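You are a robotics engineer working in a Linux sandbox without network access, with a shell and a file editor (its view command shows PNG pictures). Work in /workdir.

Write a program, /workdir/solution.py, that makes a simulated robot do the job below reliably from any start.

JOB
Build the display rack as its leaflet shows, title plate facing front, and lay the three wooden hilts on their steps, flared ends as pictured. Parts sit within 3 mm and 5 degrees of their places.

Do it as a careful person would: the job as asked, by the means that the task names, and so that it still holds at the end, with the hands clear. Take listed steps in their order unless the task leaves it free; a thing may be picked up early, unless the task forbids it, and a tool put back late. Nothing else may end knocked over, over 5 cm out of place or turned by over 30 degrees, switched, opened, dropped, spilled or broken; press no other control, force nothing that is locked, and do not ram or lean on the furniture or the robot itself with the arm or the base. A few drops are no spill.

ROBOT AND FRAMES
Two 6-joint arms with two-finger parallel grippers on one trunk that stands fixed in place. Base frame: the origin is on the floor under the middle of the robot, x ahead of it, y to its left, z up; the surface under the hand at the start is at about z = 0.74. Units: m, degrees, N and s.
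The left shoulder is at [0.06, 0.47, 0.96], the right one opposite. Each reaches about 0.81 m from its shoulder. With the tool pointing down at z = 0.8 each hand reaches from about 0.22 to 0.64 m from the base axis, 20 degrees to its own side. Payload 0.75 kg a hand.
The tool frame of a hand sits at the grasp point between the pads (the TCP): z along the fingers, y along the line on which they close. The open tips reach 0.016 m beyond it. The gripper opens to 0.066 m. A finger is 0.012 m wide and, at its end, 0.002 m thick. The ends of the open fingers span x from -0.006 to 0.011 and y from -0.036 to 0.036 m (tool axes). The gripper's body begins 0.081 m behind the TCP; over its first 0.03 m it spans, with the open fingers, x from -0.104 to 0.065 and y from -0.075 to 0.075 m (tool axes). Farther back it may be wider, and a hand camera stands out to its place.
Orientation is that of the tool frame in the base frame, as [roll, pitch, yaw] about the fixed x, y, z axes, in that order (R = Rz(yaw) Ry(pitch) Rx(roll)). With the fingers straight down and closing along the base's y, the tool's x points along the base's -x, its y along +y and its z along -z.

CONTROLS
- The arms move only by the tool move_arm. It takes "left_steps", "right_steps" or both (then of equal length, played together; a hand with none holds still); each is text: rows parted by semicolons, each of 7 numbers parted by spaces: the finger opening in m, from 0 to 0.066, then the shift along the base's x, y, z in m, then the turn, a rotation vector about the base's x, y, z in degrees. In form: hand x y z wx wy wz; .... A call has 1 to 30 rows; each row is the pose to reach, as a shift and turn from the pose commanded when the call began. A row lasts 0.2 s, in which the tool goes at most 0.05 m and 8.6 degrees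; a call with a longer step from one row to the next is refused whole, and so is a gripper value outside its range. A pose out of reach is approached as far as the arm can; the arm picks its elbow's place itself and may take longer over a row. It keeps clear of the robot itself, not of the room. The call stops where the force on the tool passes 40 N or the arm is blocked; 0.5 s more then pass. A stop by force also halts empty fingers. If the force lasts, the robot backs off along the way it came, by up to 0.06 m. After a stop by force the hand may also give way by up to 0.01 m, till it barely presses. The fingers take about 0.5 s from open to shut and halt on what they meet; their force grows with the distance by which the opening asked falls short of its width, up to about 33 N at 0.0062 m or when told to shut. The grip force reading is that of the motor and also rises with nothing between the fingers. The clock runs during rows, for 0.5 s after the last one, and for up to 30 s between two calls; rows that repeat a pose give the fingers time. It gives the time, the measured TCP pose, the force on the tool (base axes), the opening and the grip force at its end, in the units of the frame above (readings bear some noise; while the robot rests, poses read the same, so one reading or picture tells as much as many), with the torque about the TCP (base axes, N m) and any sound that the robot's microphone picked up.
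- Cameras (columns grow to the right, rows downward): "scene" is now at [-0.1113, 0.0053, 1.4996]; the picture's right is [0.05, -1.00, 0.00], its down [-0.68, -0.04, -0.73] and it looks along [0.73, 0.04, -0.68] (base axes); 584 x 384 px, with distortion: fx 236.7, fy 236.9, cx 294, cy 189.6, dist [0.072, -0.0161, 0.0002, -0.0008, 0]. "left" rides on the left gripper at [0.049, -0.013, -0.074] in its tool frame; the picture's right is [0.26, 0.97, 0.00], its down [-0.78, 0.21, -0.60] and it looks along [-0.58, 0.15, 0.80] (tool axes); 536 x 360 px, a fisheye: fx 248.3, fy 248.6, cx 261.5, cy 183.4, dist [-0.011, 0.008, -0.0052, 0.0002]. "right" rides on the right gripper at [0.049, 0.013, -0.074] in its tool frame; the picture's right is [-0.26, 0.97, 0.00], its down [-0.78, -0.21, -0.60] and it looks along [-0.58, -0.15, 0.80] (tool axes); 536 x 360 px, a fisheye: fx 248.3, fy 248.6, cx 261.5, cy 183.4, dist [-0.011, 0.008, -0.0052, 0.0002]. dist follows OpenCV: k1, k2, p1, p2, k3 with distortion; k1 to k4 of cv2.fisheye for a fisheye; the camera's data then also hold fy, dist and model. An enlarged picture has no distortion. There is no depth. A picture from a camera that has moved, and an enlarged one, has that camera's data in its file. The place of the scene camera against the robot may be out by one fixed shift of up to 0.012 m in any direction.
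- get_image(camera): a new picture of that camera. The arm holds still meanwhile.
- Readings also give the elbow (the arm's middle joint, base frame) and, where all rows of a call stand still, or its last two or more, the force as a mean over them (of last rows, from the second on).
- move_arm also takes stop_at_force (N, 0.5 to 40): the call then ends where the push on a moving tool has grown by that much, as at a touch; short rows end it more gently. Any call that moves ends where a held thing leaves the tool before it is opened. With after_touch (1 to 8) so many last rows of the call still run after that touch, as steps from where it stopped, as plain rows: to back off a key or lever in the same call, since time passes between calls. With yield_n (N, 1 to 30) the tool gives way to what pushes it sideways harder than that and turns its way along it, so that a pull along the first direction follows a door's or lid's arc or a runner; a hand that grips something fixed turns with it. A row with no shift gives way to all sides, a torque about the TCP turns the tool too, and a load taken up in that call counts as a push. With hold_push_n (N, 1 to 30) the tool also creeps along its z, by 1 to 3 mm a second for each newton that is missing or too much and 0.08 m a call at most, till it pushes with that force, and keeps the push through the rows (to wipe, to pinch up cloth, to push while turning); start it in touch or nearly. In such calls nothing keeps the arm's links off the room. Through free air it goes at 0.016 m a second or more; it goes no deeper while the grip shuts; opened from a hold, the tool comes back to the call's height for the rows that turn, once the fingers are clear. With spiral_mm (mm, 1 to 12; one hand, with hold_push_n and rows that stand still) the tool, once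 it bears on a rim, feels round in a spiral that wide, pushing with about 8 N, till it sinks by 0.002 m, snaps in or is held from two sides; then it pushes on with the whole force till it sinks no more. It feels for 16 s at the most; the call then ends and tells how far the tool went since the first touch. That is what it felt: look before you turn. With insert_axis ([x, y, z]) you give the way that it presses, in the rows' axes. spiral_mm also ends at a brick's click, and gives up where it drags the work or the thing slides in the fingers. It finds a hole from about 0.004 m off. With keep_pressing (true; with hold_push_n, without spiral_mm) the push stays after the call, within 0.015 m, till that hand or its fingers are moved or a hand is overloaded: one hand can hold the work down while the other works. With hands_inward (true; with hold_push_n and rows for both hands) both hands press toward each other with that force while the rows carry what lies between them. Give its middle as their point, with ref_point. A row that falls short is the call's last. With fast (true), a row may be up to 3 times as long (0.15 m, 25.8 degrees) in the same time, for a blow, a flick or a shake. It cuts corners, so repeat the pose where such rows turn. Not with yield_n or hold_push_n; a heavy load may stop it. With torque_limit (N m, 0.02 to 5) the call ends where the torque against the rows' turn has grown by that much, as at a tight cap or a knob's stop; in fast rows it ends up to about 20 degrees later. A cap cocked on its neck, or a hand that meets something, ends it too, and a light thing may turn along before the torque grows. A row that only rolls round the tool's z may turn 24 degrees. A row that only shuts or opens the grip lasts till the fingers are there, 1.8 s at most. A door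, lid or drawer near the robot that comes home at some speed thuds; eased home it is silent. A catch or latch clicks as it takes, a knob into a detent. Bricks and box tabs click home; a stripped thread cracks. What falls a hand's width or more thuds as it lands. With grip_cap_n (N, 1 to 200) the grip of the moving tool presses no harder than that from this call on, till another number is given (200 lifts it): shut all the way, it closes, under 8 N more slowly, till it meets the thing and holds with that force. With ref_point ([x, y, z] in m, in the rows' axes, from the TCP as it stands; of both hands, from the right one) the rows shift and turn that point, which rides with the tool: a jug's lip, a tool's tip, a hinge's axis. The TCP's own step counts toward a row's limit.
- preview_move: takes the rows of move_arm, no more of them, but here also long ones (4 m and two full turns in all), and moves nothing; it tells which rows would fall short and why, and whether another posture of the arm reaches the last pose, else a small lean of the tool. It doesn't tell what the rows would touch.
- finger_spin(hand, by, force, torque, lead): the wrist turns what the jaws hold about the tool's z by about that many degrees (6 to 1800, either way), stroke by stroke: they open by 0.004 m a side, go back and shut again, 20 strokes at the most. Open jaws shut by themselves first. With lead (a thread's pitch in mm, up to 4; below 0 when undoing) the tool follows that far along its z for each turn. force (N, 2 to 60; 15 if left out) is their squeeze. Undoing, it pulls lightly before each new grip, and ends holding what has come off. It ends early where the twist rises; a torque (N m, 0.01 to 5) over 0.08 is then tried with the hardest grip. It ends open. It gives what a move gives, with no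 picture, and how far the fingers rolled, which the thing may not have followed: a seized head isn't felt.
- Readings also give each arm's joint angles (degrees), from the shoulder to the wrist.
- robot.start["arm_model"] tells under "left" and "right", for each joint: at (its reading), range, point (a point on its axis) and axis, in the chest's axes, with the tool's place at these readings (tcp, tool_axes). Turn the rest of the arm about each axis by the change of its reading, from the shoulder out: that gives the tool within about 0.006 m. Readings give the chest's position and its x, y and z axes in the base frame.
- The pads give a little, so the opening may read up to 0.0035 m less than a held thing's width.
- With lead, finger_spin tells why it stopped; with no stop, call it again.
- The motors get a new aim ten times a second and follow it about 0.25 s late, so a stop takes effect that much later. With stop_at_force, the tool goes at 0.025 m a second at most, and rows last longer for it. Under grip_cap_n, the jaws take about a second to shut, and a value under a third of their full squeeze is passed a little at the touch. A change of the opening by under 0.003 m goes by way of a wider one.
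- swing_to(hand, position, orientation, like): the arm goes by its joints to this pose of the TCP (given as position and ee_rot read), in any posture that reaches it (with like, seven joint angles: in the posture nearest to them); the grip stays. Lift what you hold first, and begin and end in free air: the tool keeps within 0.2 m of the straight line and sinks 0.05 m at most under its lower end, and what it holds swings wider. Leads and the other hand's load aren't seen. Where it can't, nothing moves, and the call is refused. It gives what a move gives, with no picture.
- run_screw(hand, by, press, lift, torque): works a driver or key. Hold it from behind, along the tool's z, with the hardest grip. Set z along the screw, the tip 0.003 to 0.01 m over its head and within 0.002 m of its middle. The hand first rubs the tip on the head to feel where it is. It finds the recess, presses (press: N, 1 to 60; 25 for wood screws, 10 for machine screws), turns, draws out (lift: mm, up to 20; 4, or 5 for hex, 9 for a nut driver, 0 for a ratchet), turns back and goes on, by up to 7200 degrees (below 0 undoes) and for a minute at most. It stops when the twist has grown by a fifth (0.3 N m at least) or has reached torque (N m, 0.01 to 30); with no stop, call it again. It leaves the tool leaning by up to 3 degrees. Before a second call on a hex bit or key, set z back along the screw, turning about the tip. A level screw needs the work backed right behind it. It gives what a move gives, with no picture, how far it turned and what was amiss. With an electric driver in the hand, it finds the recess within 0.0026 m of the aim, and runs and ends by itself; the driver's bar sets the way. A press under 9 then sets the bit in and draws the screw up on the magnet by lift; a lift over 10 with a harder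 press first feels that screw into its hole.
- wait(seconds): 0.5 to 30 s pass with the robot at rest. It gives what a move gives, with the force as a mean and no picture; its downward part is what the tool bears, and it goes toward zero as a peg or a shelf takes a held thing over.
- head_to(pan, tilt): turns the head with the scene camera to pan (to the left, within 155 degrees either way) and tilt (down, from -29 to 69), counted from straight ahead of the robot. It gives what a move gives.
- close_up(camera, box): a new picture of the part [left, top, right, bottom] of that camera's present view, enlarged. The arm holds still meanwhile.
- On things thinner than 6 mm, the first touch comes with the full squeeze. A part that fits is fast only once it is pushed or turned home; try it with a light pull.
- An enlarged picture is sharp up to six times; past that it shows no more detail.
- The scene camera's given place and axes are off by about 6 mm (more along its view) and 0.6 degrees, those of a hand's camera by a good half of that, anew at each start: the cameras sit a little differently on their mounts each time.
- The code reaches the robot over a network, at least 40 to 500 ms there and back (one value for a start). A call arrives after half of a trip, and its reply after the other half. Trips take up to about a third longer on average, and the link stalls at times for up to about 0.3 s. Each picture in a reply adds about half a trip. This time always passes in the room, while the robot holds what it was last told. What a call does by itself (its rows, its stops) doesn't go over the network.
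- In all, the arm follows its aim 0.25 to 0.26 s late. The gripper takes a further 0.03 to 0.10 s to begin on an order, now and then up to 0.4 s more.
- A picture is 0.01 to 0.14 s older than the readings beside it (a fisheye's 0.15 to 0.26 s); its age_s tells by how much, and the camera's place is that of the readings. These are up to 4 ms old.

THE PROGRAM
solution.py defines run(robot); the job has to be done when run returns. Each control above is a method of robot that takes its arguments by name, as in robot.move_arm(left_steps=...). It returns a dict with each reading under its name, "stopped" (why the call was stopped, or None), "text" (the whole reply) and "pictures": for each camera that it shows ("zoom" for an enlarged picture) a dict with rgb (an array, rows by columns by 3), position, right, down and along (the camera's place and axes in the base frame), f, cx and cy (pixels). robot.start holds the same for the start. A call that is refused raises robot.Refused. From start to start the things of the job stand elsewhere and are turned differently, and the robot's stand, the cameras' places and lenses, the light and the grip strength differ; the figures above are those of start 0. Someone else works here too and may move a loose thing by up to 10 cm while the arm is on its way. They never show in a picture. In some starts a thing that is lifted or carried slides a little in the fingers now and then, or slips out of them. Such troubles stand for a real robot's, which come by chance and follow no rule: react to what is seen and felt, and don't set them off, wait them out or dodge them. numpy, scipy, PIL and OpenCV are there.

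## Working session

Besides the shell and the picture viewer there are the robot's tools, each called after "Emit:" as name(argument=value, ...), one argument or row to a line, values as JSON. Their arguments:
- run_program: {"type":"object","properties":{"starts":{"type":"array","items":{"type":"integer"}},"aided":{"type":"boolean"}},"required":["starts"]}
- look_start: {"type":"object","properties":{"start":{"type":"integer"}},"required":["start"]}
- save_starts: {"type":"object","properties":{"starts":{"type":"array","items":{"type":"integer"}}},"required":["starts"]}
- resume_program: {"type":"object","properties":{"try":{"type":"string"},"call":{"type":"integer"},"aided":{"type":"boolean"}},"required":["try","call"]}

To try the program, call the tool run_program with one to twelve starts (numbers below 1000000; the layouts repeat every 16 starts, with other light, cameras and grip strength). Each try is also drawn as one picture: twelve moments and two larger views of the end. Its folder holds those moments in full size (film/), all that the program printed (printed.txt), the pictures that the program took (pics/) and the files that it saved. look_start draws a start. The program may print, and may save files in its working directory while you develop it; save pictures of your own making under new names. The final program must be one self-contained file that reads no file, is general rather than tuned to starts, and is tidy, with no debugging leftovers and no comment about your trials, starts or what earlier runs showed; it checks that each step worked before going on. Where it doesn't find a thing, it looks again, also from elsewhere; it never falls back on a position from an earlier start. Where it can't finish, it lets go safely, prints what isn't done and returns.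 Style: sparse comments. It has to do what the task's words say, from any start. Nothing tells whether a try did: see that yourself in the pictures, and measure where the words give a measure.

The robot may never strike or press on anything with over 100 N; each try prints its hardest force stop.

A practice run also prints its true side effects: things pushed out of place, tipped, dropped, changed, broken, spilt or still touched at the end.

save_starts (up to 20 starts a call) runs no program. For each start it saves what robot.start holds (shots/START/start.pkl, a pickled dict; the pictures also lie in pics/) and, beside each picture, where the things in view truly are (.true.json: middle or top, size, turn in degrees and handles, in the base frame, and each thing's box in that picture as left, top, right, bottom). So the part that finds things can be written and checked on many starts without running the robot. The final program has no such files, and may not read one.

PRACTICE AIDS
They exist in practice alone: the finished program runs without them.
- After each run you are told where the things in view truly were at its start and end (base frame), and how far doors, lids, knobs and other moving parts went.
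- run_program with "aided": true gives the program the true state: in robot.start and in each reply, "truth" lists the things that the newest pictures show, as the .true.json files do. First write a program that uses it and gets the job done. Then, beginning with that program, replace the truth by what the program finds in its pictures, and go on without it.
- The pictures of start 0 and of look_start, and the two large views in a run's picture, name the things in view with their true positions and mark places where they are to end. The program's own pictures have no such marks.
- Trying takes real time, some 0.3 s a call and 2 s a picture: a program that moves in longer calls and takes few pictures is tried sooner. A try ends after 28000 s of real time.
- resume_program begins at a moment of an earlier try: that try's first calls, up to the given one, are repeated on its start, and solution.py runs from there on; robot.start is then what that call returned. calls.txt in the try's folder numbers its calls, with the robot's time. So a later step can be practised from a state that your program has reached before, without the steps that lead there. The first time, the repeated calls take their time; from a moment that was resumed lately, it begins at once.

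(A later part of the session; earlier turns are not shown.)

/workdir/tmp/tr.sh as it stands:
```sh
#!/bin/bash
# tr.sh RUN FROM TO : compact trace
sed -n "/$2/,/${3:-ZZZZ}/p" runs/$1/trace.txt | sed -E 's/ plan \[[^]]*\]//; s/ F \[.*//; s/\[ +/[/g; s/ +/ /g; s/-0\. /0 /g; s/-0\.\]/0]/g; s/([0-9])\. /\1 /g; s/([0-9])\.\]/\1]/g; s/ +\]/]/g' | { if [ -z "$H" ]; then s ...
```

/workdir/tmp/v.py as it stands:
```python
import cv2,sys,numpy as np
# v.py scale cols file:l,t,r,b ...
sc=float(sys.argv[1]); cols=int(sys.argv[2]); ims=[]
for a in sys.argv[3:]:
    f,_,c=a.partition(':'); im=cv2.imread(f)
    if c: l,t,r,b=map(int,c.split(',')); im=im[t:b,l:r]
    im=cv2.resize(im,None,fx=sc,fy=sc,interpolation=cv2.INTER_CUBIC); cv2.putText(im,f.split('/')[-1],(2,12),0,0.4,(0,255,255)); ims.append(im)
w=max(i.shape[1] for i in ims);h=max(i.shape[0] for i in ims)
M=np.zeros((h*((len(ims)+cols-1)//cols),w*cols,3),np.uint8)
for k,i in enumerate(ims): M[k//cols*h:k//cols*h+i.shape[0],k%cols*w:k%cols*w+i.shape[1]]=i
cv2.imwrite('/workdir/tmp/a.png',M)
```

```bash
cd /workdir; W=200 tmp/tr.sh 025_start35 '===== cream' | head -120
```

```text
===== cream hilt 1031
-- state 1031 cream hilt t=2033
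 look 1035 r q0.66/327 cam [1.7 1.9 0.9] | cream hilt m0.73 0.73/132 [-0.1 0.7 0.4 0.3 0.5 4.3]
 look 1038 r q0.71/311 cam [0.9 1.4 0.8] | cream hilt m0.75 0.75/155 [0 -0.4 0.2 0.2 -0.1 0]
 close_on 1038 right cream hilt tilt 30 az 82 camz -1.0 at [0 -5 -6] w 33 centre [-46.2 -310.7 21.9]
 closed 1042 width 28.8 off [0.44 0.88 -0.08 0.3 0.06 0.26]
 look 1045 r q0.61/318 cam [0 0.2 0.4] | cream hilt m0.69 0.69/135 [0 0.1 -2 -0.7 0 0]
-- state 1045 cream hilt t=2064
 set_in 1045 cream hilt right tilt 34 az 66 camz -0.9 [43 53 55 18 43 117]
 look 1048 r q0.71/630 0.70/1003 cam [-0.1 1.1 0.1] | cream hilt m0.69 0.70/133 0.67/92 [0.1 0 0.2 0.5 0 -0.1]
 look 1052 r q0.73/598 0.70/963 cam [-0.1 1.1 0.4] | cream hilt m0.69 0.73/135 0.68/91 [0 -0.1 0.1 0.1 0.1 0.1]
 inch 1053 h 4.5->4.3 aim [0 0.8 0] err [1.2 -1.2 0] rot [-0.2 0 0]
 inch 1054 h 2.0->0.8 aim [0 0.2 0] err [1.2 -1.2 0] rot [-0.5 0.1 -0.1]
 PUSH 1055 h -4.5->-4.3 aim [0 0 0] err [1.2 0 0] rot [-0.5 0 -0.2]
 look 1059 r q0.71/597 0.70/941 cam [-0.1 1 0.4] | cream hilt m0.70 0.77/134 0.68/89 [-0.1 0.2 0 -0.1 0 0]
 STIR 1061 h -7.7 err [0.8 7.1 0]
 look 1064 r q0.71/611 0.71/933 cam [0 1.3 0.5] | cream hilt m0.70 0.79/130 0.68/89 [0 0.1 0 -1.1 -0.2 0]
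 home 1064 True [0.73 5.95 0.94 0.06 -1.59 0.07] w 28.8
 look 1069 r q0.73/676 0.71/1002 cam [-0.1 1 0.2] | cream hilt m0.77 0.81/143 0.68/81 [0.3 0.2 -0.9 -0.3 0.1 0]
 result [0.78 6.76 1.13 -0.23 -1.61 0.11] merit 0.77
-- state 1069 cream hilt t=2105
 look 1073 l q0.75/671 cam [0.5 -0.8 0.2] | cream hilt m0.84 0.84/112 [0 -0.5 -0.3 -0.3 0 0]
 look 1076 l q0.69/612 cam [0 -0.9 0.5] | cream hilt m0.76 0.76/140 [0.1 -0.2 -0.2 0.1 0 0]
 close_on 1076 left cream hilt tilt 34 az -64 camz -1.0 at [1 -5 0] w 33 centre [-36.3 6.9 74.2]
 closed 1080 width 29.0 off [0.09 -1.8 0.05 0.2 -0.2 -0.22]
 look 1083 l q0.70/627 cam [0.1 -0.5 -0.5] | cream hilt m0.49 0.65/130 [0.1 0.2 0.7 0.2 0 -0.1]
-- state 1083 cream hilt t=2140
 set_in 1083 cream hilt left tilt 33 az -66 camz -1.0 [41 49 64 21 37 114]
 look 1086 l q0.68/609 0.70/1031 cam [0.1 -1.2 -0.3] | cream hilt m0.63 0.63/130 0.71/106 [-0.1 0 0.2 0 0 0]
 look 1090 l q0.68/561 0.70/956 cam [0.5 -0.7 0.1] | cream hilt m0.63 0.70/130 0.71/104 [0.1 0 0 0 0 -0.1]
 inch 1091 h 4.5->4.6 aim [0.7 0.4 0] err [0.2 1.2 0] rot [0 0 0.1]
 inch 1092 h 2.0->2.3 aim [0.2 0.1 0] err [0.9 1.6 0] rot [0 0 0.1]
 look 1096 l q0.68/561 0.70/959 cam [0.2 -0.8 0.1] | cream hilt m0.63 0.69/130 0.71/104 [0 0 0 0.1 0 0]
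 inch 1097 h 4.5->5.0 aim [0.7 0.4 0] err [0.7 1.7 0] rot [0.4 0.1 0]
 inch 1098 h 2.0->1.8 aim [0.2 0.1 0] err [1.2 1.6 0] rot [0.4 0 -0.1]
 look 1102 l q0.68/558 0.70/955 cam [0 -0.6 0.2] | cream hilt m0.63 0.70/130 0.70/103 [0 0 0 -0.1 0 0]
 inch 1103 h 4.5->4.3 aim [0.7 1.1 0] err [-0.1 1.4 0] rot [0.1 0.2 0]
 inch 1104 h 2.0->0.6 aim [0.3 0.9 0] err [-0.1 1.6 0] rot [0.3 0.5 -0.1]
 PUSH 1105 h -4.5->-2.3 aim [0.1 0.7 0] err [1 1.2 0] rot [0.4 0.5 -0.1]
 look 1109 l q0.67/514 0.71/937 cam [-0.3 -0.9 -0.7] | cream hilt m0.67 0.76/130 0.70/103 [0 -0.1 0 0.2 0 0]
 home 1109 True [0.43 0.05 1.38 0.31 0.89 -0.13] w 29.0
 look 1114 l q0.72/642 0.71/1075 cam [0.2 -0.3 -0.1] | cream hilt m0.74 0.80/124 0.67/111 [0.2 -0.7 -0.1 -0.5 0 0.1]
 result [0.7 0.18 0.64 -0.21 0.83 -0.19] merit 0.74
===== red hilt 1114
-- state 1114 red hilt t=2178
 look 1117 r q0.71/293 cam [0.5 0.7 0.6] | red hilt m0.74 0.74/133 [0.6 5.6 1.3 2.1 0.2 -4.7]
 look 1120 r q0.66/273 cam [-0.2 0.7 0.8] | red hilt m0.48 0.67/156 [0.3 -1.5 -0.5 -0.2 -0.4 -0.1]
 close_on 1120 right red hilt tilt 32 az 97 camz -1.0 at [0 -5 -6] w 33 centre [29.6 -310.7 25.8]
 closed 1124 width 29.1 off [-0.37 1.85 0.52 -0.03 0.25 0.37]
 look 1127 r q0.75/312 cam [-0.1 1.2 0.5] | red hilt m0.65 0.81/135 [0.1 -3.1 -1.1 -1.4 -0.1 -0.1]
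-- state 1127 red hilt t=2209
 set_in 1127 red hilt right tilt 42 az 50 camz -0.8 [42 53 52 9 34 117]
 look 1130 r q0.74/668 0.66/874 cam [0.6 0.7 -0.5] | red hilt m0.74 0.76/138 0.71/85 [0.3 -0.7 0.3 -0.3 -0.1 0]
 look 1134 r q0.70/726 0.66/742 cam [-0.2 0.8 0.1] | red hilt m0.71 0.71/137 0.71/81 [-0.1 0.3 -0.1 0.1 0 0]
 inch 1135 h 4.5->4.7 aim [0.7 -0.4 0] err [-0.3 -0.4 0] rot [-0.2 0.2 -0.1]
 inch 1136 h 2.0->2.8 aim [0.2 -0.1 0] err [0.2 -0.5 0] rot [-0.2 0.1 -0.2]
 PUSH 1137 h -4.5->-4.6 aim [0 0 0] err [-0.5 -0.6 0] rot [-0.2 0.2 -0.3]
 look 1141 r q0.69/719 0.67/672 cam [0.1 0.8 -0.3] | red hilt m0.67 0.69/137 0.64/74 [0 0 0 -0.6 -0.2 0]
 STIR 1143 h -7.6 err [0.8 3.6 0]
 look 1146 r q0.66/710 0.69/646 cam [0.1 0.7 0.4] | red hilt m0.68 0.70/136 0.64/72 [-0.1 0.3 0 -0.8 -0.3 0]
 STIR 1148 h -7.5 err [1.1 6.8 0]
 look 1151 r q0.65/712 0.70/629 cam [-0.1 1.1 -0.1] | red hilt m0.68 0.69/137 0.66/72 [-0.1 0 0 -0.9 -0.3 0]
 home 1151 False [1.19 6.29 2.38 -0.13 -3.03 -1.01] w 29.1
 look 1156 r q0.67/731 0.67/719 cam [-0.2 1.2 0.3] | red hilt m0.69 0.72/137 0.70/81 [0 0.1 0.1 0.3 0.1 0]
 inch 1157 h 4.5->4.1 aim [-1 0.8 0] err [0.3 -1.3 0] rot [0.5 0.2 -0.1]
 inch 1158 h 2.0->2.5 aim [-1 0.3 0] err [1.1 -0.8 0] rot [0.4 -0.1 -0.1]
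 PUSH 1159 h -4.5->-3.8 aim [-1 0 0] err [0.4 -0.2 0] rot [0.2 0.1 -0.2]
 look 1163 r q0.66/698 0.68/660 cam [0.1 0.8 0] | red hilt m0.67 0.68/138 0.68/77 [0 -0.1 0 -0.5 -0.2 0]
 STIR 1165 h -7.6 err [1.3 2.7 0]
 look 1168 r q0.65/699 0.68/653 cam [0.2 1 -0.1] | red hilt m0.66 0.67/136 0.67/75 [0 0.1 0 -0.7 -0.3 0]
 STIR 1170 h -7.4 err [1.5 5.4 0]
 look 1173 r q0.64/697 0.68/638 cam [-0.1 0.8 -0.1] | red hilt m0.68 0.69/135 0.70/75 [-0.1 0.1 0.1 -0.6 -0.3 0]
 home 1173 False [1.34 5.01 2.38 0.28 -2.82 -1.04] w 29.1
 look 1178 r q0.66/727 0.65/715 cam [0.5 1.2 0.4] | red hilt m0.68 0.69/135 0.69/79 [0 0.1 -0.1 0.1 0 0]
 inch 1179 h 4.5->4.8 aim [-1 0.8 0] err [0.4 -1.6 0] rot [0 0.2 -0.3]
 inch 1180 h 2.0->1.6 aim [-1 0.3 0] err [0.8 -0.7 0] rot [-0.2 0 -0.4]
 PUSH 1181 h -4.5->-4.8 aim [-1 0 0] err [0.2 -0.3 0] rot [-0.4 0.2 -0.5]
 look 1185 r q0.65/713 0.67/662 cam [0 0.6 -0.2] | red hilt m0.65 0.66/135 0.68/76 [0.2 -0.2 0.2 0 0 0]
 STIR 1187 h -7.5 err [1.4 2.4 0]
 look 1190 r q0.65/704 0.67/655 cam [0.1 0.8 0.1] | red hilt m0.67 0.67/134 0.69/77 [-0.1 0.2 0 -0.5 -0.3 0]
 STIR 1192 h -7.2 err [1.1 5.4 0]
 look 1195 r q0.64/707 0.65/642 cam [0.2 0.9 0.3] | red hilt m0.67 0.67/133 0.70/77 [-0.1 0.1 0 -0.6 -0.3 0]
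 home 1195 False [1.16 4.8 2.2 0.44 -1.88 -0.91] w 29.1
 TROUBLE 1196 the red hilt jams [29.1, 38.8]
-- state 1196 red hilt t=2345
 set_in 1196 red hilt right tilt 46 az 56 camz -0.8 [41 53 56 22 30 104]
 look 1199 r q0.70/685 0.63/858 cam [-0.2 0.9 0.2] | red hilt m0.72 0.72/132 0.72/83 [0 0.1 -0.1 0.2 0.1 0]
 look 1203 r q0.67/731 0.62/720 cam [-0.2 0.9 0.3] | red hilt m0.68 0.68/132 0.71/80 [-0.1 0.1 0.1 0.1 0 0]
 inch 1204 h 4.5->4.8 aim [0 0.8 0] err [0.1 0.2 0] rot [0.4 0.2 -0.2]
 inch 1205 h 2.0->0.5 aim [0 0.2 0] err [-0.1 0.2 0] rot [0.4 0.2 -0.4]
 PUSH 1206 h -4.5->-5.7 aim [0 0 0] err [-0.9 -0.2 0] rot [0.3 0.4 -0.4]
 look 1210 r q0.64/702 0.64/674 cam [-0.1 0.7 -0.4] | red hilt m0.65 0.69/133 0.65/79 [0.1 0.1 -0.1 -0.2 -0.1 -0.1]
 home 1210 True [0.68 -1.42 1.09 -0.09 -0.38 -0.25] w 29.1
 look 1215 r q0.67/828 0.64/713 cam [0.2 1.1 -0.7] | red hilt m0.66 0.69/151 0.61/81 [0 -0.2 -0.2 -0.2 -0.1 0.1]
 result [0.78 -1.12 0.91 -0.32 -0.46 -0.37] merit 0.66
===== brown hilt 1215
-- state 1215 brown hilt t=2369
 look 1217 r q0.73/223 cam [-0.7 1 0.5] | brown hilt m0.70 0.70/149 [-0.4 4.5 -0.6 1.8 0 -6.8]
 look 1220 r q0.63/193 cam [-0.3 1 -0.2] | brown hilt m0.61 0.61/155 [0.7 0 -0.3 -0.5 -0.3 -0.1]
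 close_on 1220 right brown hilt tilt 47 az 96 camz -1.0 at [0 -4 -7] w 33 centre [-121.2 -309 26.2]
 closed 1224 width 28.7 off [-0.48 0.5 -0.23 0.22 0.19 0.35]
 look 1227 r q0.78/207 cam [-0.5 1.1 0.1] | brown hilt m0.76 0.76/134 [0.1 -3.3 -0.9 -1.1 0 -0.1]
-- state 1227 brown hilt t=2392
 set_in 1227 brown hilt right tilt 53 az 64 camz -0.8 [35 63 33 35 42 93]
 look 1230 r q0.66/783 0.65/765 cam [1.3 0.4 -1.6] | brown hilt m0.66 0.61/135 0.73/80 [0.2 -0.3 0.2 -0.1 -0.1 0]
 look 1234 r q0.67/672 0.65/671 cam [0.1 0.8 0.2] | brown hilt m0.64 0.63/135 0.67/80 [0 -0.1 0.1 -0.2 -0.1 0]
 inch 1235 h 4.5->4.5 aim [-0.4 -0.7 0] err [-0.7 1.8 0] rot [-0.2 -0.1 0]
 inch 1236 h 2.0->0.3 aim [-0.1 -0.2 0] err [-1.5 1 0] rot [-0.1 0 -0.2]
 PUSH 1237 h -4.5->0.0 aim [0 0 0] err [-0.3 1.8 0] rot [0.2 -0.6 -0.3]
 STIR 1238 h 0.1 err [0.4 2.1 0]
 look 1242 r q0.66/676 0.65/670 cam [0.3 1.1 0.4] | brown hilt m0.66 0.65/135 0.67/80 [0 0 -0.1 0.1 0 0]
 inch 1243 h 4.5->4.0 aim [-0.4 -0.7 0] err [-0.5 0.6 0] rot [0.2 -0.3 -0.2]
 inch 1244 h 2.0->0.4 aim [-0.1 -0.2 0] err [-1.1 0.4 0] rot [0.1 0 -0.2]
 PUSH 1245 h -4.5->-2.5 aim [0 0 0] err [-0.2 0.8 0] rot [0.5 -0.7 -0.2]
 look 1249 r q0.65/636 0.63/645 cam [1.3 0.5 -0.5] | brown hilt m0.65 0.62/136 0.69/82 [0.1 -0.3 0.1 -0.1 0 0]
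 STIR 1251 h -8.7 err [1.9 2.1 0]
 look 1254 r q0.65/644 0.62/643 cam [0.4 0.5 -0.3] | brown hilt m0.62 0.64/136 0.60/79 [-0.1 0.5 0.1 -0.7 -0.3 0]
 STIR 1256 h -8.1 err [1.9 4 0]
 look 1259 r q0.64/657 0.63/641 cam [0.4 0.9 -0.4] | brown hilt m0.65 0.63/136 0.68/79 [0 0.1 0 -0.3 -0.1 0]
 home 1259 False [2.24 3.04 1.86 0.72 -2.88 -1.03] w 28.7
```

```bash
cd /workdir; cat runs/025_start42/printed.txt | tail -5; ls runs/025_start42; W=200 tmp/tr.sh 025_start42 '===== cream' | head -70
```

```text
The rack is built.
R upR: s 1/1 | L upR: s 1/3 | rail: s s 1/1 s s 1/1 N | R peg: 1/1 | L peg: 1/1 | R3: s 1/1 | R2: H 1/1 | R1: 1/1 | L3: 1/1 | L2: 1/1 | L1: moved 1/1 | title plate: 1/1 | cream hilt: 1/1 | red hilt: 1/1 | brown hilt: s s s 2/2 s 1/1 1/1
calls 722 sim 1362 real 3146 cpu 421
calls.txt
end.pkl
film
film.png
log.pkl
o_0014.jpg
o_0016.jpg
o_0019.jpg
o_0022.jpg
o_0024.jpg
o_0027.jpg
o_0031.jpg
o_0034.jpg
o_0041.jpg
o_0044.jpg
o_0048.jpg
o_0056.jpg
o_0061.jpg
o_0064.jpg
o_0066.jpg
o_0073.jpg
o_0076.jpg
o_0080.jpg
o_0086.jpg
o_0092.jpg
o_0100.jpg
o_0105.jpg
o_0108.jpg
o_0110.jpg
o_0117.jpg
o_0121.jpg
o_0125.jpg
o_0135.jpg
o_0140.jpg
o_0145.jpg
o_0150.jpg
o_0153.jpg
o_0158.jpg
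o_0160.jpg
o_0162.jpg
o_0168.jpg
o_0172.jpg
o_0181.jpg
o_0186.jpg
o_0190.jpg
o_0193.jpg
o_0197.jpg
o_0201.jpg
o_0205.jpg
o_0209.jpg
o_0213.jpg
o_0217.jpg
o_0223.jpg
o_0228.jpg
o_0230.jpg
o_0237.jpg
o_0242.jpg
o_0246.jpg
o_0253.jpg
o_0258.jpg
o_0261.jpg
o_0263.jpg
o_0270.jpg
o_0274.jpg
o_0278.jpg
o_0285.jpg
o_0290.jpg
o_0292.jpg
o_0294.jpg
o_0301.jpg
o_0305.jpg
o_0309.jpg
o_0317.jpg
o_0322.jpg
o_0324.jpg
o_0326.jpg
o_0333.jpg
o_0336.jpg
o_0338.jpg
o_0341.jpg
o_0350.jpg
o_0354.jpg
o_0358.jpg
o_0365.jpg
o_0370.jpg
o_0374.jpg
o_0376.jpg
o_0383.jpg
o_0386.jpg
o_0390.jpg
o_0397.jpg
o_0402.jpg
o_0404.jpg
o_0406.jpg
o_0413.jpg
o_0416.jpg
o_0420.jpg
o_0427.jpg
o_0432.jpg
o_0435.jpg
o_0438.jpg
o_0445.jpg
o_0448.jpg
o_0452.jpg
o_0459.jpg
o_0464.jpg
o_0466.jpg
o_0468.jpg
o_0470.jpg
o_0477.jpg
o_0480.jpg
o_0484.jpg
o_0491.jpg
o_0496.jpg
o_0499.jpg
o_0501.jpg
o_0508.jpg
o_0511.jpg
o_0515.jpg
o_0519.jpg
o_0523.jpg
o_0530.jpg
o_0535.jpg
o_0538.jpg
o_0540.jpg
o_0547.jpg
o_0550.jpg
o_0554.jpg
o_0561.jpg
o_0566.jpg
o_0568.jpg
o_0570.jpg
o_0577.jpg
o_0580.jpg
o_0584.jpg
o_0591.jpg
o_0596.jpg
o_0598.jpg
o_0601.jpg
o_0608.jpg
o_0611.jpg
o_0615.jpg
o_0622.jpg
o_0627.jpg
o_0632.jpg
o_0637.jpg
o_0644.jpg
o_0649.jpg
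o_0654.jpg
o_0658.jpg
o_0660.jpg
o_0667.jpg
o_0670.jpg
o_0674.jpg
o_0681.jpg
o_0686.jpg
o_0691.jpg
o_0693.jpg
o_0696.jpg
o_0702.jpg
o_0705.jpg
o_0709.jpg
o_0716.jpg
o_0721.jpg
pics
printed.txt
solution.py
states.pkl
trace.txt
===== cream hilt 535
-- state 535 cream hilt t=1027
 look 538 r q0.67/301 cam [0 0 0.2] | cream hilt m0.70 0.70/129 [-0.3 0.5 -0.5 0.1 0.4 0.1]
 look 540 r q0.68/314 cam [-0.2 -1 -0.5] | cream hilt m0.73 0.73/147 [0.1 -0.1 0.2 0.1 -0.1 0]
 close_on 540 right cream hilt tilt 15 az 89 camz -0.9 at [0 -6 -5] w 33 centre [-46.5 -309.8 21.9]
 closed 544 width 28.8 off [0.11 0.3 0.88 0.27 -0.15 0.15]
 look 547 r q0.66/346 cam [0 -0.6 -0.4] | cream hilt m0.65 0.67/150 [0.2 -0.2 0.6 -0.3 -0.1 -0.2]
-- state 547 cream hilt t=1054
 set_in 547 cream hilt right tilt 21 az 46 camz -0.9 [55 44 69 -5 46 143]
 look 550 r q0.69/621 0.76/1041 cam [-0.5 -0.1 -1.3] | cream hilt m0.68 0.68/147 0.67/89 [0 0.1 0.3 0.2 0 -0.1]
 look 554 r q0.69/611 0.76/987 cam [-0.6 -0.4 -0.8] | cream hilt m0.72 0.73/148 0.70/89 [0.1 -0.1 0 -0.1 0 -0.1]
 inch 555 h 4.5->3.0 aim [-0.4 0.7 0] err [-0.1 -0.8 0] rot [-0.3 0.2 0]
 inch 556 h 2.0->1.6 aim [-0.1 0.2 0] err [-0.2 -0.4 0] rot [-0.3 0.3 0]
 PUSH 557 h -4.5->-4.5 aim [0 0 0] err [-0.3 0.5 0] rot [-0.2 0.2 0.1]
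 look 561 r q0.70/608 0.75/967 cam [-0.5 -0.4 -1] | cream hilt m0.68 0.74/148 0.59/89 [0 0.1 0 0 0 0]
 home 561 True [0.8 1.05 0.76 -0.01 -0.29 0.18] w 28.9
 look 566 r q0.69/698 0.76/1022 cam [-0.3 -0.2 -0.7] | cream hilt m0.73 0.77/127 0.67/103 [0.1 -0.2 1.1 0.1 0.2 0]
 result [0.86 0 0.6 0.07 -0.28 0.29] merit 0.73
===== red hilt 566
-- state 566 red hilt t=1080
 look 568 r q0.68/294 cam [-0.1 -0.8 -0.3] | red hilt m0.69 0.69/132 [0.1 0.6 -0.7 -0.1 0.4 -3]
 look 570 r q0.70/268 cam [-0.5 -0.9 -0.2] | red hilt m0.64 0.73/158 [-0.4 -0.3 -0.4 0.1 -0.1 0]
 close_on 570 right red hilt tilt 30 az 95 camz -1.0 at [0 -5 -6] w 33 centre [28.2 -308.9 22]
 closed 574 width 28.5 off [0.01 -0.32 -0.65 0.23 0.35 0.08]
 look 577 r q0.71/313 cam [-0.5 -0.1 -0.2] | red hilt m0.57 0.74/139 [0.3 -0.2 0.5 -0.4 0 -0.2]
-- state 577 red hilt t=1100
 set_in 577 red hilt right tilt 34 az 66 camz -0.9 [46 42 70 17 37 119]
 look 580 r q0.69/778 0.73/961 cam [-0.8 -1 1] | red hilt m0.65 0.60/142 0.73/83 [0.3 0.3 0.4 0.4 -0.1 -0.3]
 look 584 r q0.65/755 0.72/874 cam [-0.5 -0.3 -0.7] | red hilt m0.66 0.66/143 0.69/83 [-0.2 -0.5 0 -0.2 0.2 0.3]
 inch 585 h 4.5->3.2 aim [-0.4 0.7 0] err [1.5 -2.1 0] rot [-0.5 -0.1 -0.4]
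 inch 586 h 2.0->-0.6 aim [-0.1 0.2 0] err [0.4 -1.1 0] rot [-0.8 -0.1 -0.3]
 PUSH 587 h -4.5->-4.4 aim [0 0 0] err [1 -0.3 0] rot [-0.7 -0.1 -0.5]
 look 591 r q0.67/754 0.74/832 cam [0.2 -0.6 -0.4] | red hilt m0.60 0.67/141 0.68/79 [0 0 0 0.3 0.1 0]
 home 591 True [0.86 1.08 0.41 -0.33 -0.35 0.11] w 28.6
 look 596 r q0.69/857 0.75/890 cam [-0.3 -0.1 -0.7] | red hilt m0.70 0.71/140 0.68/76 [0 -0.2 0.2 0.1 0 0]
 result [0.81 0.88 0.24 -0.27 -0.35 0.09] merit 0.70
===== brown hilt 596
-- state 596 brown hilt t=1130
 look 598 r q0.67/221 cam [-1.2 -0.5 0.1] | brown hilt m0.63 0.63/146 [-0.1 4.1 -0.7 2 -0.2 -5.2]
 look 601 r q0.59/190 cam [-0.7 -0.3 0.2] | brown hilt m0.56 0.56/153 [0.5 -0.1 -0.1 -0.8 -0.1 0]
 close_on 601 right brown hilt tilt 46 az 95 camz -1.0 at [0 -4 -7] w 33 centre [-121.3 -309.1 25.7]
 closed 605 width 29.1 off [-1.16 0.26 -0.97 0.23 -0.14 -0.01]
 look 608 r q0.67/209 cam [-0.5 -0.5 0.1] | brown hilt m0.62 0.62/133 [0.9 -1.1 0.1 1.2 -0.3 -0.7]
-- state 608 brown hilt t=1151
 set_in 608 brown hilt right tilt 46 az 74 camz -0.9 [39 46 64 41 38 95]
 look 611 r q0.69/690 0.73/871 cam [0.3 -0.7 -1] | brown hilt m0.69 0.65/139 0.76/74 [0.1 -2.7 1.2 -2.8 0 0.5]
 look 615 r q0.67/694 0.72/790 cam [-0.3 -0.9 -0.7] | brown hilt m0.67 0.67/139 0.67/68 [-0.1 0.2 0 -0.2 -0.1 0]
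 inch 616 h 4.5->3.1 aim [0.7 -0.4 0] err [0.3 -0.6 0] rot [-0.1 -0.2 -0.6]
 inch 617 h 2.0->2.4 aim [0.2 -0.1 0] err [0 0.2 0] rot [-0.1 -0.3 -0.6]
 PUSH 618 h -4.5->-6.2 aim [0 0 0] err [-1 -0.5 0] rot [-0.4 0.1 -0.4]
 look 622 r q0.65/699 0.73/723 cam [-0.5 -0.6 -0.6] | brown hilt m0.68 0.65/139 0.74/67 [0 0.1 0 -0.1 0 0]
 STIR 624 h -8.2 err [1.3 5.8 0]
 look 627 r q0.64/701 0.71/723 cam [0.2 -0.4 -0.5] | brown hilt m0.66 0.63/135 0.72/68 [0 0.2 -0.1 -0.9 -0.3 0]
 STIR 629 h -7.8 err [2.3 12 0]
 look 632 r q0.64/700 0.65/741 cam [0 -0.6 -0.2] | brown hilt m0.66 0.64/133 0.70/66 [0 0.2 0 -0.5 -0.2 0]
 home 632 False [3.32 12.51 3.62 0.54 -2.17 -1.17] w 29.1
 look 637 r q0.66/699 0.66/764 cam [-0.7 -0.2 0.1] | brown hilt m0.67 0.62/134 0.74/66 [0.1 -0.1 0 0 0 0]
 inch 638 h 4.5->3.9 aim [0.7 -0.4 0] err [1.7 0.4 0] rot [-0.5 0.4 0.2]
 inch 639 h 2.0->3.3 aim [0.2 -0.1 0] err [2 0.7 0] rot [-0.5 0.3 0.1]
 PUSH 640 h -4.5->-3.0 aim [0 0 0] err [0.1 -0.3 0] rot [-0.3 0.4 0]
 look 644 r q0.62/707 0.69/718 cam [0 -0.5 -0.8] | brown hilt m0.64 0.62/134 0.67/65 [0 0.2 0 -0.3 -0.1 0]
 STIR 646 h -8.7 err [0.9 4.4 0]
 look 649 r q0.64/715 0.69/714 cam [-0.3 -0.5 -0.4] | brown hilt m0.65 0.62/137 0.72/65 [0 0.3 0 -0.8 -0.2 0]
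 home 649 True [0.74 4.89 0.98 -0.53 -0.88 -0.2] w 29.0
 look 654 r q0.64/847 0.71/834 cam [0 0 -0.5] | brown hilt m0.68 0.64/162 0.76/86 [0 -0.6 0.2 0.2 0.2 0.9]
 result [0.68 4.67 0.4 -0.28 -1.75 0.06] merit 0.68
-- state 654 brown hilt t=1232
 look 658 l q0.69/739 cam [0 0.6 0.6] | brown hilt m0.76 0.76/115 [0 -0.2 -0.8 -0.5 -0.2 0]
 look 660 l q0.67/658 cam [0 0.8 0.5] | brown hilt m0.75 0.75/128 [-0.1 0.5 -0.1 0 0 0]
 close_on 660 left brown hilt tilt 35 az -28 camz -0.9 at [3 -5 -1] w 33 centre [63.2 6.4 134.6]
```

```bash
cd /workdir; rm -f tmp/a.png; R=runs/025_start35; ./py tmp/v.py 2.2 3 $R/o_0442.jpg:170,120,400,330 $R/o_0446.jpg:170,120,400,330 $R/o_0450.jpg:170,120,400,330 $R/o_0458.jpg:170,120,400,330 $R/o_0484.jpg:170,120,400,330 $R/o_0523.jpg:170,120,400,330
```

```text
(no output)
```

View /workdir/tmp/a.png

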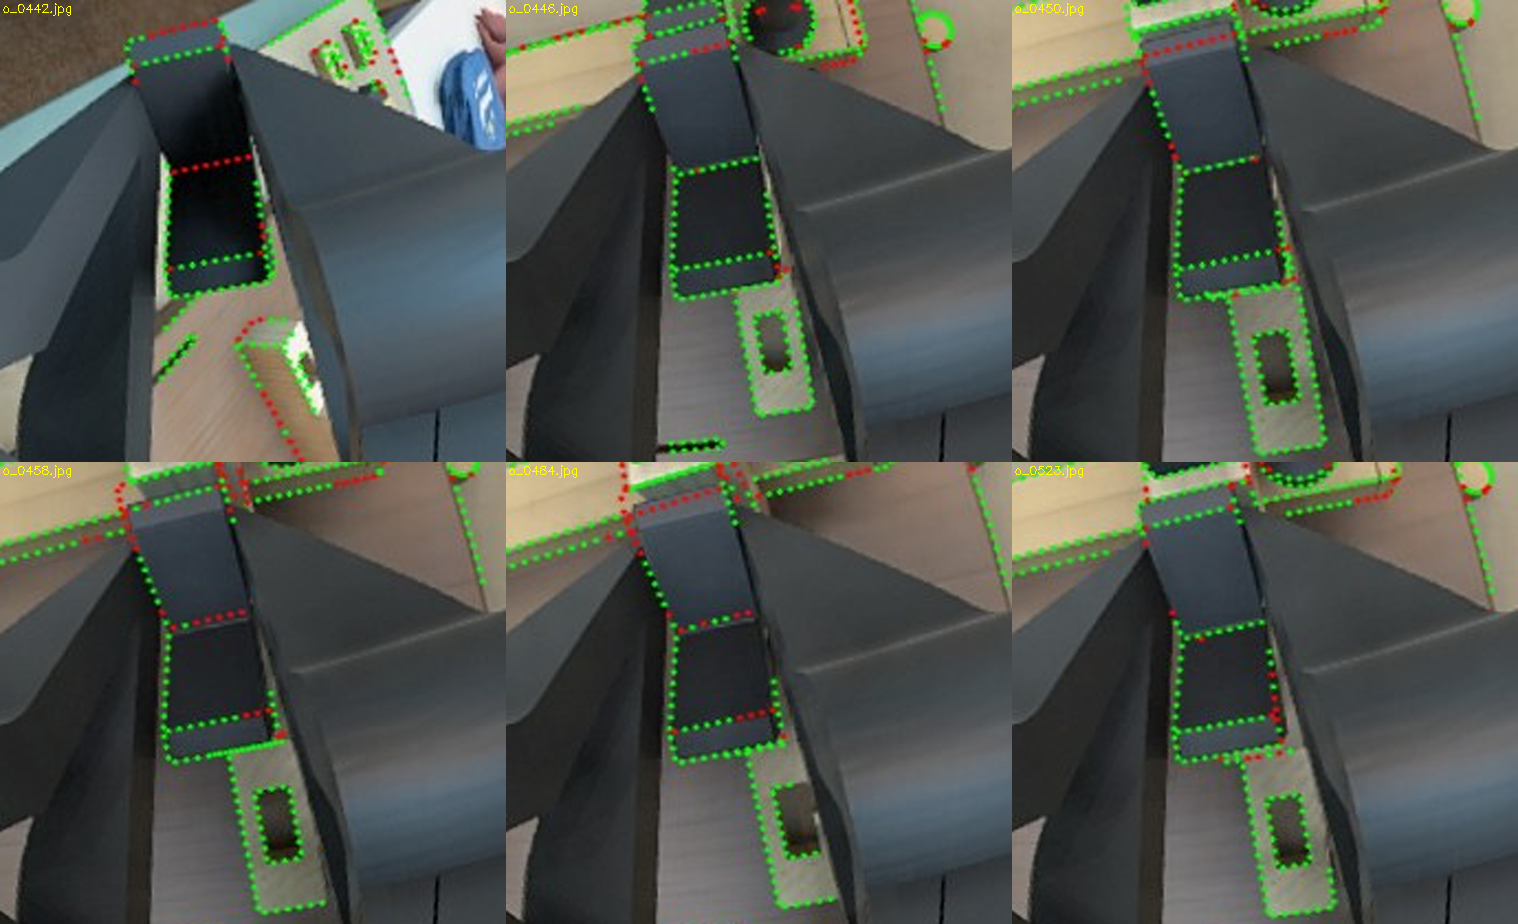

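```bash
cd /workdir; W=170 tmp/tr.sh 025_start35 '===== right saddle of step 1' '===== left saddle of step 3' | grep -v '^ look.* cam [^|]*$' | head -100
```

```text
===== right saddle of step 1 535
-- state 535 right saddle of step 1 t=1058
 look 539 l q0.69/422 cam [1.1 -0.4 -0.6] | saddle m0.75 0.75/57 [-0.5 0.4 0.4 0.9 0.3 0.7]
 look 541 l q0.68/435 cam [0.3 -0.1 -0.4] | saddle m0.75 0.75/89 [0.3 0.1 -0.2 0.1 0.3 -0.1]
 close_on 541 left saddle tilt 29 az 96 camz -0.4 at [-14 0 7] w 16 centre [26.7 405.3 15.5]
 closed 545 width 14.6 off [-0.15 0.43 -0.88 0.18 0.1 0.06]
 look 548 l q0.81/214 cam [0.9 0.3 -1] | saddle m0.74 0.74/58 [2 -0.2 -0.8 0.1 0.1 0.4]
-- state 548 right saddle of step 1 t=1092
 hand_over 548 [-194 -18 129] tilt 37 az -121 camz -0.4
 look 551 l q0.75/391 cam [-0.2 -0.2 1.3] | saddle m0.72 0.72/60 [0.1 0 -0.2 0 -0.3 0]
 look 553 r q0.67/262 cam [0.5 1 0.3] | saddle m0.51 0.51/42 [0.5 0.2 -0.4 0 -0.1 0.1]
 look 555 r q0.60/276 cam [-0.5 1.1 0.7] | saddle m0.55 0.55/71 [0.2 -0.2 0.3 0.3 -0.1 -0.2]
 close_on 555 right saddle tilt 35 az 123 camz -1.0 at [14 0 7] w 16 centre [-194.6 -18.2 131.9]
 closed 559 width 14.8 off [-0.46 -0.86 -3.25 -0.01 0.32 -0.37]
 look 564 r q0.68/326 cam [-0.1 1.2 0.7] | saddle m0.59 0.59/101 [-1.9 -0.2 -1.1 0.4 1.4 0.2]
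-- state 564 right saddle of step 1 t=1131
 set_in 564 right saddle of step 1 right tilt 28 az 1 camz -1.0 [51 48 67 -30 51 -114]
 look 568 r q0.67/857 0.78/619 cam [0.4 -0.7 0.1] | saddle m0.70 0.70/105 0.00/0 [-0.4 -0.3 1.1 0.3 0.3 -0.1]
 look 572 r q0.66/653 0.80/637 cam [1.3 -0.3 0.4] | saddle m0.66 0.66/91 0.00/0 [0.6 -0.7 2.8 0.8 -1.1 0]
 inch 573 h 4.5->4.0 aim [-0.4 0.7 0] err [0.9 -2.3 0] rot [0.2 -1.1 0]
 inch 574 h 2.0->3.4 aim [-0.1 0.2 0] err [1.5 0.2 0] rot [0.8 -1.5 0.1]
 PUSH 575 h -4.5->-4.3 aim [0 0 0] err [1.1 0 0] rot [0.8 -1.4 0.1]
 look 579 r q0.66/553 0.80/642 cam [1.1 0.2 0.4] | saddle m0.74 0.74/108 0.00/0 [-0.9 0.5 -2.3 -1 2.4 0.3]
 STIR 581 h -8.1 err [0.3 2 0]
 look 584 r q0.65/553 0.78/653 cam [1.1 0 0.1] | saddle m0.75 0.75/107 0.00/0 [0.1 -0.1 -0.4 -0.3 0 -0.6]
 STIR 586 h -8.2 err [0.5 1.6 0]
 look 589 r q0.66/563 0.77/669 cam [1 0 0.2] | saddle m0.75 0.75/105 0.00/0 [0 0 -0.2 -0.2 0.1 -0.3]
 home 589 False [0.27 0.37 1.72 -0.29 -0.61 -0.09] w 14.8
 look 594 r q0.66/683 0.78/657 cam [0.9 -0.5 0.4] | saddle m0.65 0.65/110 0.00/0 [0.7 -0.2 1.7 0.3 -2.3 0]
 look 598 r q0.68/680 0.78/658 cam [1.1 -0.3 0] | saddle m0.73 0.73/105 0.00/0 [-0.8 0.2 -1.6 -0.4 2.2 0]
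 look 602 r q0.67/705 0.78/666 cam [0.9 -0.3 0.4] | saddle m0.68 0.68/109 0.00/0 [0.7 -0.1 0.5 0.1 -2.2 -0.1]
 look 606 r q0.66/650 0.78/663 cam [1 -0.3 0.4] | saddle m0.63 0.63/91 0.00/0 [0.9 -0.8 3.2 1.1 -2.7 -0.4]
 look 610 r q0.65/595 0.77/623 cam [0.8 0 0.5] | saddle m0.59 0.59/96 0.00/0 [0.9 -0.3 3 0.7 -2.8 0.2]
 look 614 r q0.67/581 0.78/641 cam [0.9 -0.1 0.2] | saddle m0.61 0.61/93 0.00/0 [-0.6 0 -0.5 -0.2 1.9 0.4]
 look 618 r q0.62/580 0.78/637 cam [0.6 -0.4 0.4] | saddle m0.54 0.54/97 0.00/0 [1 0.1 1.7 1.7 -3.8 -1]
 look 622 r q0.63/581 0.78/639 cam [0.7 -0.3 0.1] | saddle m0.46 0.46/100 0.00/0 [1 -0.2 2 0 -3.2 0.2]
 look 626 r q0.65/581 0.78/648 cam [0.9 -0.3 0.2] | saddle m0.57 0.57/94 0.00/0 [-0.7 0.3 -1.9 0.2 0.9 0]
 inch 627 h 4.5->7.7 aim [1.5 0 0] err [0.9 1.3 0] rot [0.2 0.5 0.3]
 inch 628 h 2.0->7.3 aim [1.8 -0.5 0] err [1.3 2 0] rot [0.3 0.2 0.3]
 PUSH 629 h -4.5->7.2 aim [1.9 -0.7 0] err [2.3 2.3 0] rot [0.8 -0.4 0.2]
 STIR 630 h 1.1 err [5.8 0.9 0]
 TROUBLE 630 the saddle doesn't go in [14.8, 29.1]
-- state 630 right saddle of step 1 t=1246
 hand_over 630 [-191 -15 141] tilt 56 az 113 camz -0.9
 look 633 r q0.60/338 cam [-0.6 0.9 0.1] | saddle m0.28 0.28/96 [-0.5 -0.2 -0.3 -0.6 0.9 -0.8]
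 look 635 l q0.61/295 cam [-0.4 -0.2 -0.5] | saddle m0.56 0.56/57 [0 -0.8 1.6 0.2 1.9 -0.1]
 look 637 l q0.62/306 cam [0.4 -1 -0.3] | saddle m0.52 0.52/79 [0.4 0.8 0 -0.1 0.2 -0.1]
 close_on 637 left saddle tilt 71 az -102 camz -0.7 at [14 0 7] w 16 centre [-192.5 -17.1 141.4]
 closed 641 width 14.8 off [0.81 -0.39 0.3 -0.11 0 0.01]
 look 646 l q0.69/331 cam [0.8 -1.5 -0.1] | saddle m0.73 0.73/70 [0 -0.3 -0.6 0.2 -0.7 -0.3]
-- state 646 right saddle of step 1 t=1300
 hand_over 646 [-177 -20 142] tilt 76 az -83 camz -0.5
 look 648 l q0.62/395 cam [-0.6 1 0.6] | saddle m0.68 0.68/78 [-0.6 0 0 -0.4 0.2 0.8]
 look 651 r q0.68/729 cam [-0.2 0.7 0.3] | saddle m0.74 0.74/66 [-1.1 -0.2 1.1 -0.3 -0.3 0.2]
 look 653 r q0.69/707 cam [0.3 1 0.8] | saddle m0.71 0.71/79 [0 0.2 0.2 0 0.3 -0.6]
 close_on 653 right saddle tilt 75 az 27 camz -0.3 at [-14 0 7] w 16 centre [-182 -23.5 144.5]
 closed 657 width 14.7 off [0.63 0.21 0.43 -0.13 0.09 -0.02]
 look 662 r q0.73/679 cam [0 0.5 0.5] | saddle m0.77 0.77/98 [0.6 0.2 -0.4 0.3 0.1 0.3]
-- state 662 right saddle of step 1 t=1339
 set_in 662 right saddle of step 1 right tilt 15 az -1 camz -0.9 [47 54 51 -14 67 -129]
 look 665 r q0.70/826 0.76/693 cam [0 -0.7 -0.6] | saddle m0.68 0.68/102 0.00/0 [0.2 -0.3 0.9 0.1 -1.5 0]
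 look 669 r q0.67/634 0.76/665 cam [0.5 -0.5 0.2] | saddle m0.66 0.66/88 0.00/0 [0.4 -0.3 1 0.2 -1.7 -0.5]
 look 673 r q0.67/652 0.76/669 cam [0.8 -0.5 0.2] | saddle m0.69 0.69/86 0.00/0 [0.2 0 0.2 0.3 -0.8 -0.3]
 inch 674 h 4.5->1.9 aim [-0.4 0.7 0] err [-0.9 -0.4 0] rot [0.4 -0.6 -0.2]
 inch 675 h 2.0->1.7 aim [-0.1 0.2 0] err [-1.1 0.1 0] rot [0.4 -0.7 -0.2]
 PUSH 676 h -4.5->0.8 aim [0 0 0] err [0.5 1.2 0] rot [0.5 -0.8 -0.3]
 STIR 677 h -3.4 err [0.8 0.5 0]
 look 681 r q0.66/585 0.80/677 cam [1.1 0 0.2] | saddle m0.64 0.64/85 0.00/0 [0.1 0 0 0 -0.7 -0.2]
 STIR 683 h -10.2 err [2.4 2.2 0]
 look 686 r q0.66/582 0.79/674 cam [1.4 0.2 0.4] | saddle m0.70 0.70/86 0.00/0 [0.4 -0.1 1.3 0.4 -2.4 -0.3]
 home 686 True [1.96 0.72 1.14 2.43 -4.64 -0.05] w 14.7
 look 691 r q0.71/742 0.78/683 cam [0.8 0.7 0.3] | saddle m0.80 0.80/64 0.00/0 [-0.1 -0.5 -0.4 -0.6 0.2 0.1]
 result [1.55 0.45 1.04 1.41 -4.32 0.06] merit 0.80
-- state 691 right saddle of step 1 t=1391
 look 693 r q0.72/751 cam [0.9 -0.1 -0.3] | saddle m0.76 0.76/63 [-1.2 -0.3 1 0.3 6 0.7]
 look 696 r q0.66/715 cam [1.2 -0.1 0.3] | saddle m0.77 0.77/92 [0.1 0.4 -1.8 -0.6 -0.2 0.1]
 close_on 696 right saddle tilt 14 az 2 camz -0.9 at [-14 0 7] w 16 centre [-36.4 -69.4 54.6]
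 closed 700 width 14.8 off [0.72 -0.03 -0.27 0.07 -0.08 -0.02]
 look 702 r q0.68/590 0.79/663 cam [1 0.4 0.3] | saddle m0.78 0.78/83 0.00/0 [0.9 -0.2 0.7 1.9 -3.1 -0.5]
-- state 702 right saddle of step 1 t=1408
 set_in 702 right saddle of step 1 right tilt 12 az -12 camz -0.9 [47 58 41 -13 75 -131]
 look 706 r q0.64/610 0.79/659 cam [0.9 0.2 0] | saddle m0.75 0.75/83 0.00/0 [0.2 -0.2 0.6 -0.2 -1.1 -0.2]
 STIR 708 h -8.0 err [2.1 1.7 0]
 look 711 r q0.64/609 0.79/662 cam [0.9 0.2 0] | saddle m0.73 0.73/83 0.00/0 [0.1 -0.1 0.2 -0.1 -0.4 -0.3]
 STIR 713 h -7.5 err [2.5 2 0]
 look 716 r q0.67/599 0.78/663 cam [1.2 0.2 0] | saddle m0.69 0.69/84 0.00/0 [0 -0.1 0 -0.4 0.2 -0.2]
 home 716 False [1.37 -0.17 2.92 3.09 -4.76 -0.97] w 14.7
 look 721 r q0.67/622 0.78/663 cam [0.3 -0.7 0] | saddle m0.75 0.75/83 0.00/0 [-0.1 0.1 -0.3 0 0.2 0.1]
 inch 722 h 4.5->6.8 aim [-0.4 0.7 0] err [1.9 1.8 0] rot [-0.8 0.7 0]
 inch 723 h 2.0->5.4 aim [-0.1 0.2 0] err [2 1.7 0] rot [-0.8 0.6 -0.1]
 look 727 r q0.69/680 0.78/667 cam [0.9 0 -0.1] | saddle m0.71 0.71/84 0.00/0 [0.3 -0.1 0.5 0.3 -1.2 -0.1]
 look 731 r q0.67/638 0.78/663 cam [0.9 -0.2 0.5] | saddle m0.72 0.72/84 0.00/0 [-0.1 0.1 -0.2 0.1 0.3 0.1]
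 inch 732 h 4.5->4.6 aim [-0.3 1.4 0] err [0.1 -0.4 0] rot [0.1 0.5 0]
 inch 733 h 2.0->4.3 aim [0 0.9 0] err [0.5 0.9 0] rot [0.3 0.3 0]
 PUSH 734 h -4.5->1.3 aim [0.1 0.7 0] err [1.3 1.3 0] rot [0.4 0.2 0.1]
 STIR 735 h -0.7 err [2.5 1 0]
 look 739 r q0.69/662 0.78/666 cam [1.1 0.4 0] | saddle m0.73 0.73/83 0.00/0 [0 0 0.1 0.2 -0.1 0.1]
 inch 740 h 4.5->7.8 aim [0.3 -0.2 0] err [0.7 2 0] rot [0.7 -0.6 0.4]
 inch 741 h 2.0->3.0 aim [0.5 -0.7 0] err [-0.1 1 0] rot [0.6 -0.5 0.5]
 PUSH 742 h -4.5->0.7 aim [0.6 -0.8 0] err [2 1.6 0] rot [1.2 -1.1 0.4]
```

```bash
cd /workdir; W=170 tmp/tr.sh 025_start35 '===== cream' | tail -22; tail -3 runs/025_start35/printed.txt
```

```text
 inch 1235 h 4.5->4.5 aim [-0.4 -0.7 0] err [-0.7 1.8 0] rot [-0.2 -0.1 0]
 inch 1236 h 2.0->0.3 aim [-0.1 -0.2 0] err [-1.5 1 0] rot [-0.1 0 -0.2]
 PUSH 1237 h -4.5->0.0 aim [0 0 0] err [-0.3 1.8 0] rot [0.2 -0.6 -0.3]
 STIR 1238 h 0.1 err [0.4 2.1 0]
 look 1242 r q0.66/676 0.65/670 cam [0.3 1.1 0.4] | brown hilt m0.66 0.65/135 0.67/80 [0 0 -0.1 0.1 0 0]
 inch 1243 h 4.5->4.0 aim [-0.4 -0.7 0] err [-0.5 0.6 0] rot [0.2 -0.3 -0.2]
 inch 1244 h 2.0->0.4 aim [-0.1 -0.2 0] err [-1.1 0.4 0] rot [0.1 0 -0.2]
 PUSH 1245 h -4.5->-2.5 aim [0 0 0] err [-0.2 0.8 0] rot [0.5 -0.7 -0.2]
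 look 1249 r q0.65/636 0.63/645 cam [1.3 0.5 -0.5] | brown hilt m0.65 0.62/136 0.69/82 [0.1 -0.3 0.1 -0.1 0 0]
 STIR 1251 h -8.7 err [1.9 2.1 0]
 look 1254 r q0.65/644 0.62/643 cam [0.4 0.5 -0.3] | brown hilt m0.62 0.64/136 0.60/79 [-0.1 0.5 0.1 -0.7 -0.3 0]
 STIR 1256 h -8.1 err [1.9 4 0]
 look 1259 r q0.64/657 0.63/641 cam [0.4 0.9 -0.4] | brown hilt m0.65 0.63/136 0.68/79 [0 0.1 0 -0.3 -0.1 0]
 home 1259 False [2.24 3.04 1.86 0.72 -2.88 -1.03] w 28.7
 look 1264 r q0.67/688 0.64/667 cam [0.3 1.1 0] | brown hilt m0.63 0.61/136 0.67/80 [-0.1 0.1 0 -0.1 0 0]
 inch 1265 h 4.5->3.8 aim [-1.7 -0.2 0] err [0.7 0.1 0] rot [0 0.4 -0.2]
 inch 1266 h 2.0->4.1 aim [-1.2 -0.2 0] err [0.5 0.3 0] rot [0.1 0.2 -0.2]
 PUSH 1267 h -4.5->-3.3 aim [-1 -0.2 0] err [0.7 0.1 0] rot [0 0.2 -0.3]
 look 1271 r q0.66/643 0.62/646 cam [0.3 0.6 -0.5] | brown hilt m0.68 0.68/136 0.66/80 [0 0 0.1 0.1 0.1 0]
 home 1271 True [1.37 -1.49 0.31 0.14 -0.24 -0.13] w 28.7
 look 1276 r q0.70/873 0.63/699 cam [-0.7 1.1 -0.1] | brown hilt m0.73 0.74/169 0.72/95 [-0.6 0.2 -0.4 -0.4 0.3 0.2]
 result [0.95 -1.13 0.56 -0.29 -0.45 0.07] merit 0.73
The rack is built.
R upR: H s s s s 2/2 | L upR: s 1/1 | rail: 1/1 s 1/1 N N | R peg: H 1/1 | L peg: s 1/1 | R3: s s 3/4 | R2: H T H H 1/1 | R1: H s s s T H H s s 1/1 s s s s s s s s T PUT H s 1/1 | L3: 1/1 | L2: s 1/1 | L1: SEARCH H 1/1 | title plate: s s s s s s 6/8 | cream hilt: s 1/1 1/3 | red hilt: s s s s s s T 1/1 | brown hilt: s s s 3/3
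calls 1278 sim 2489 real 5857 cpu 686
```

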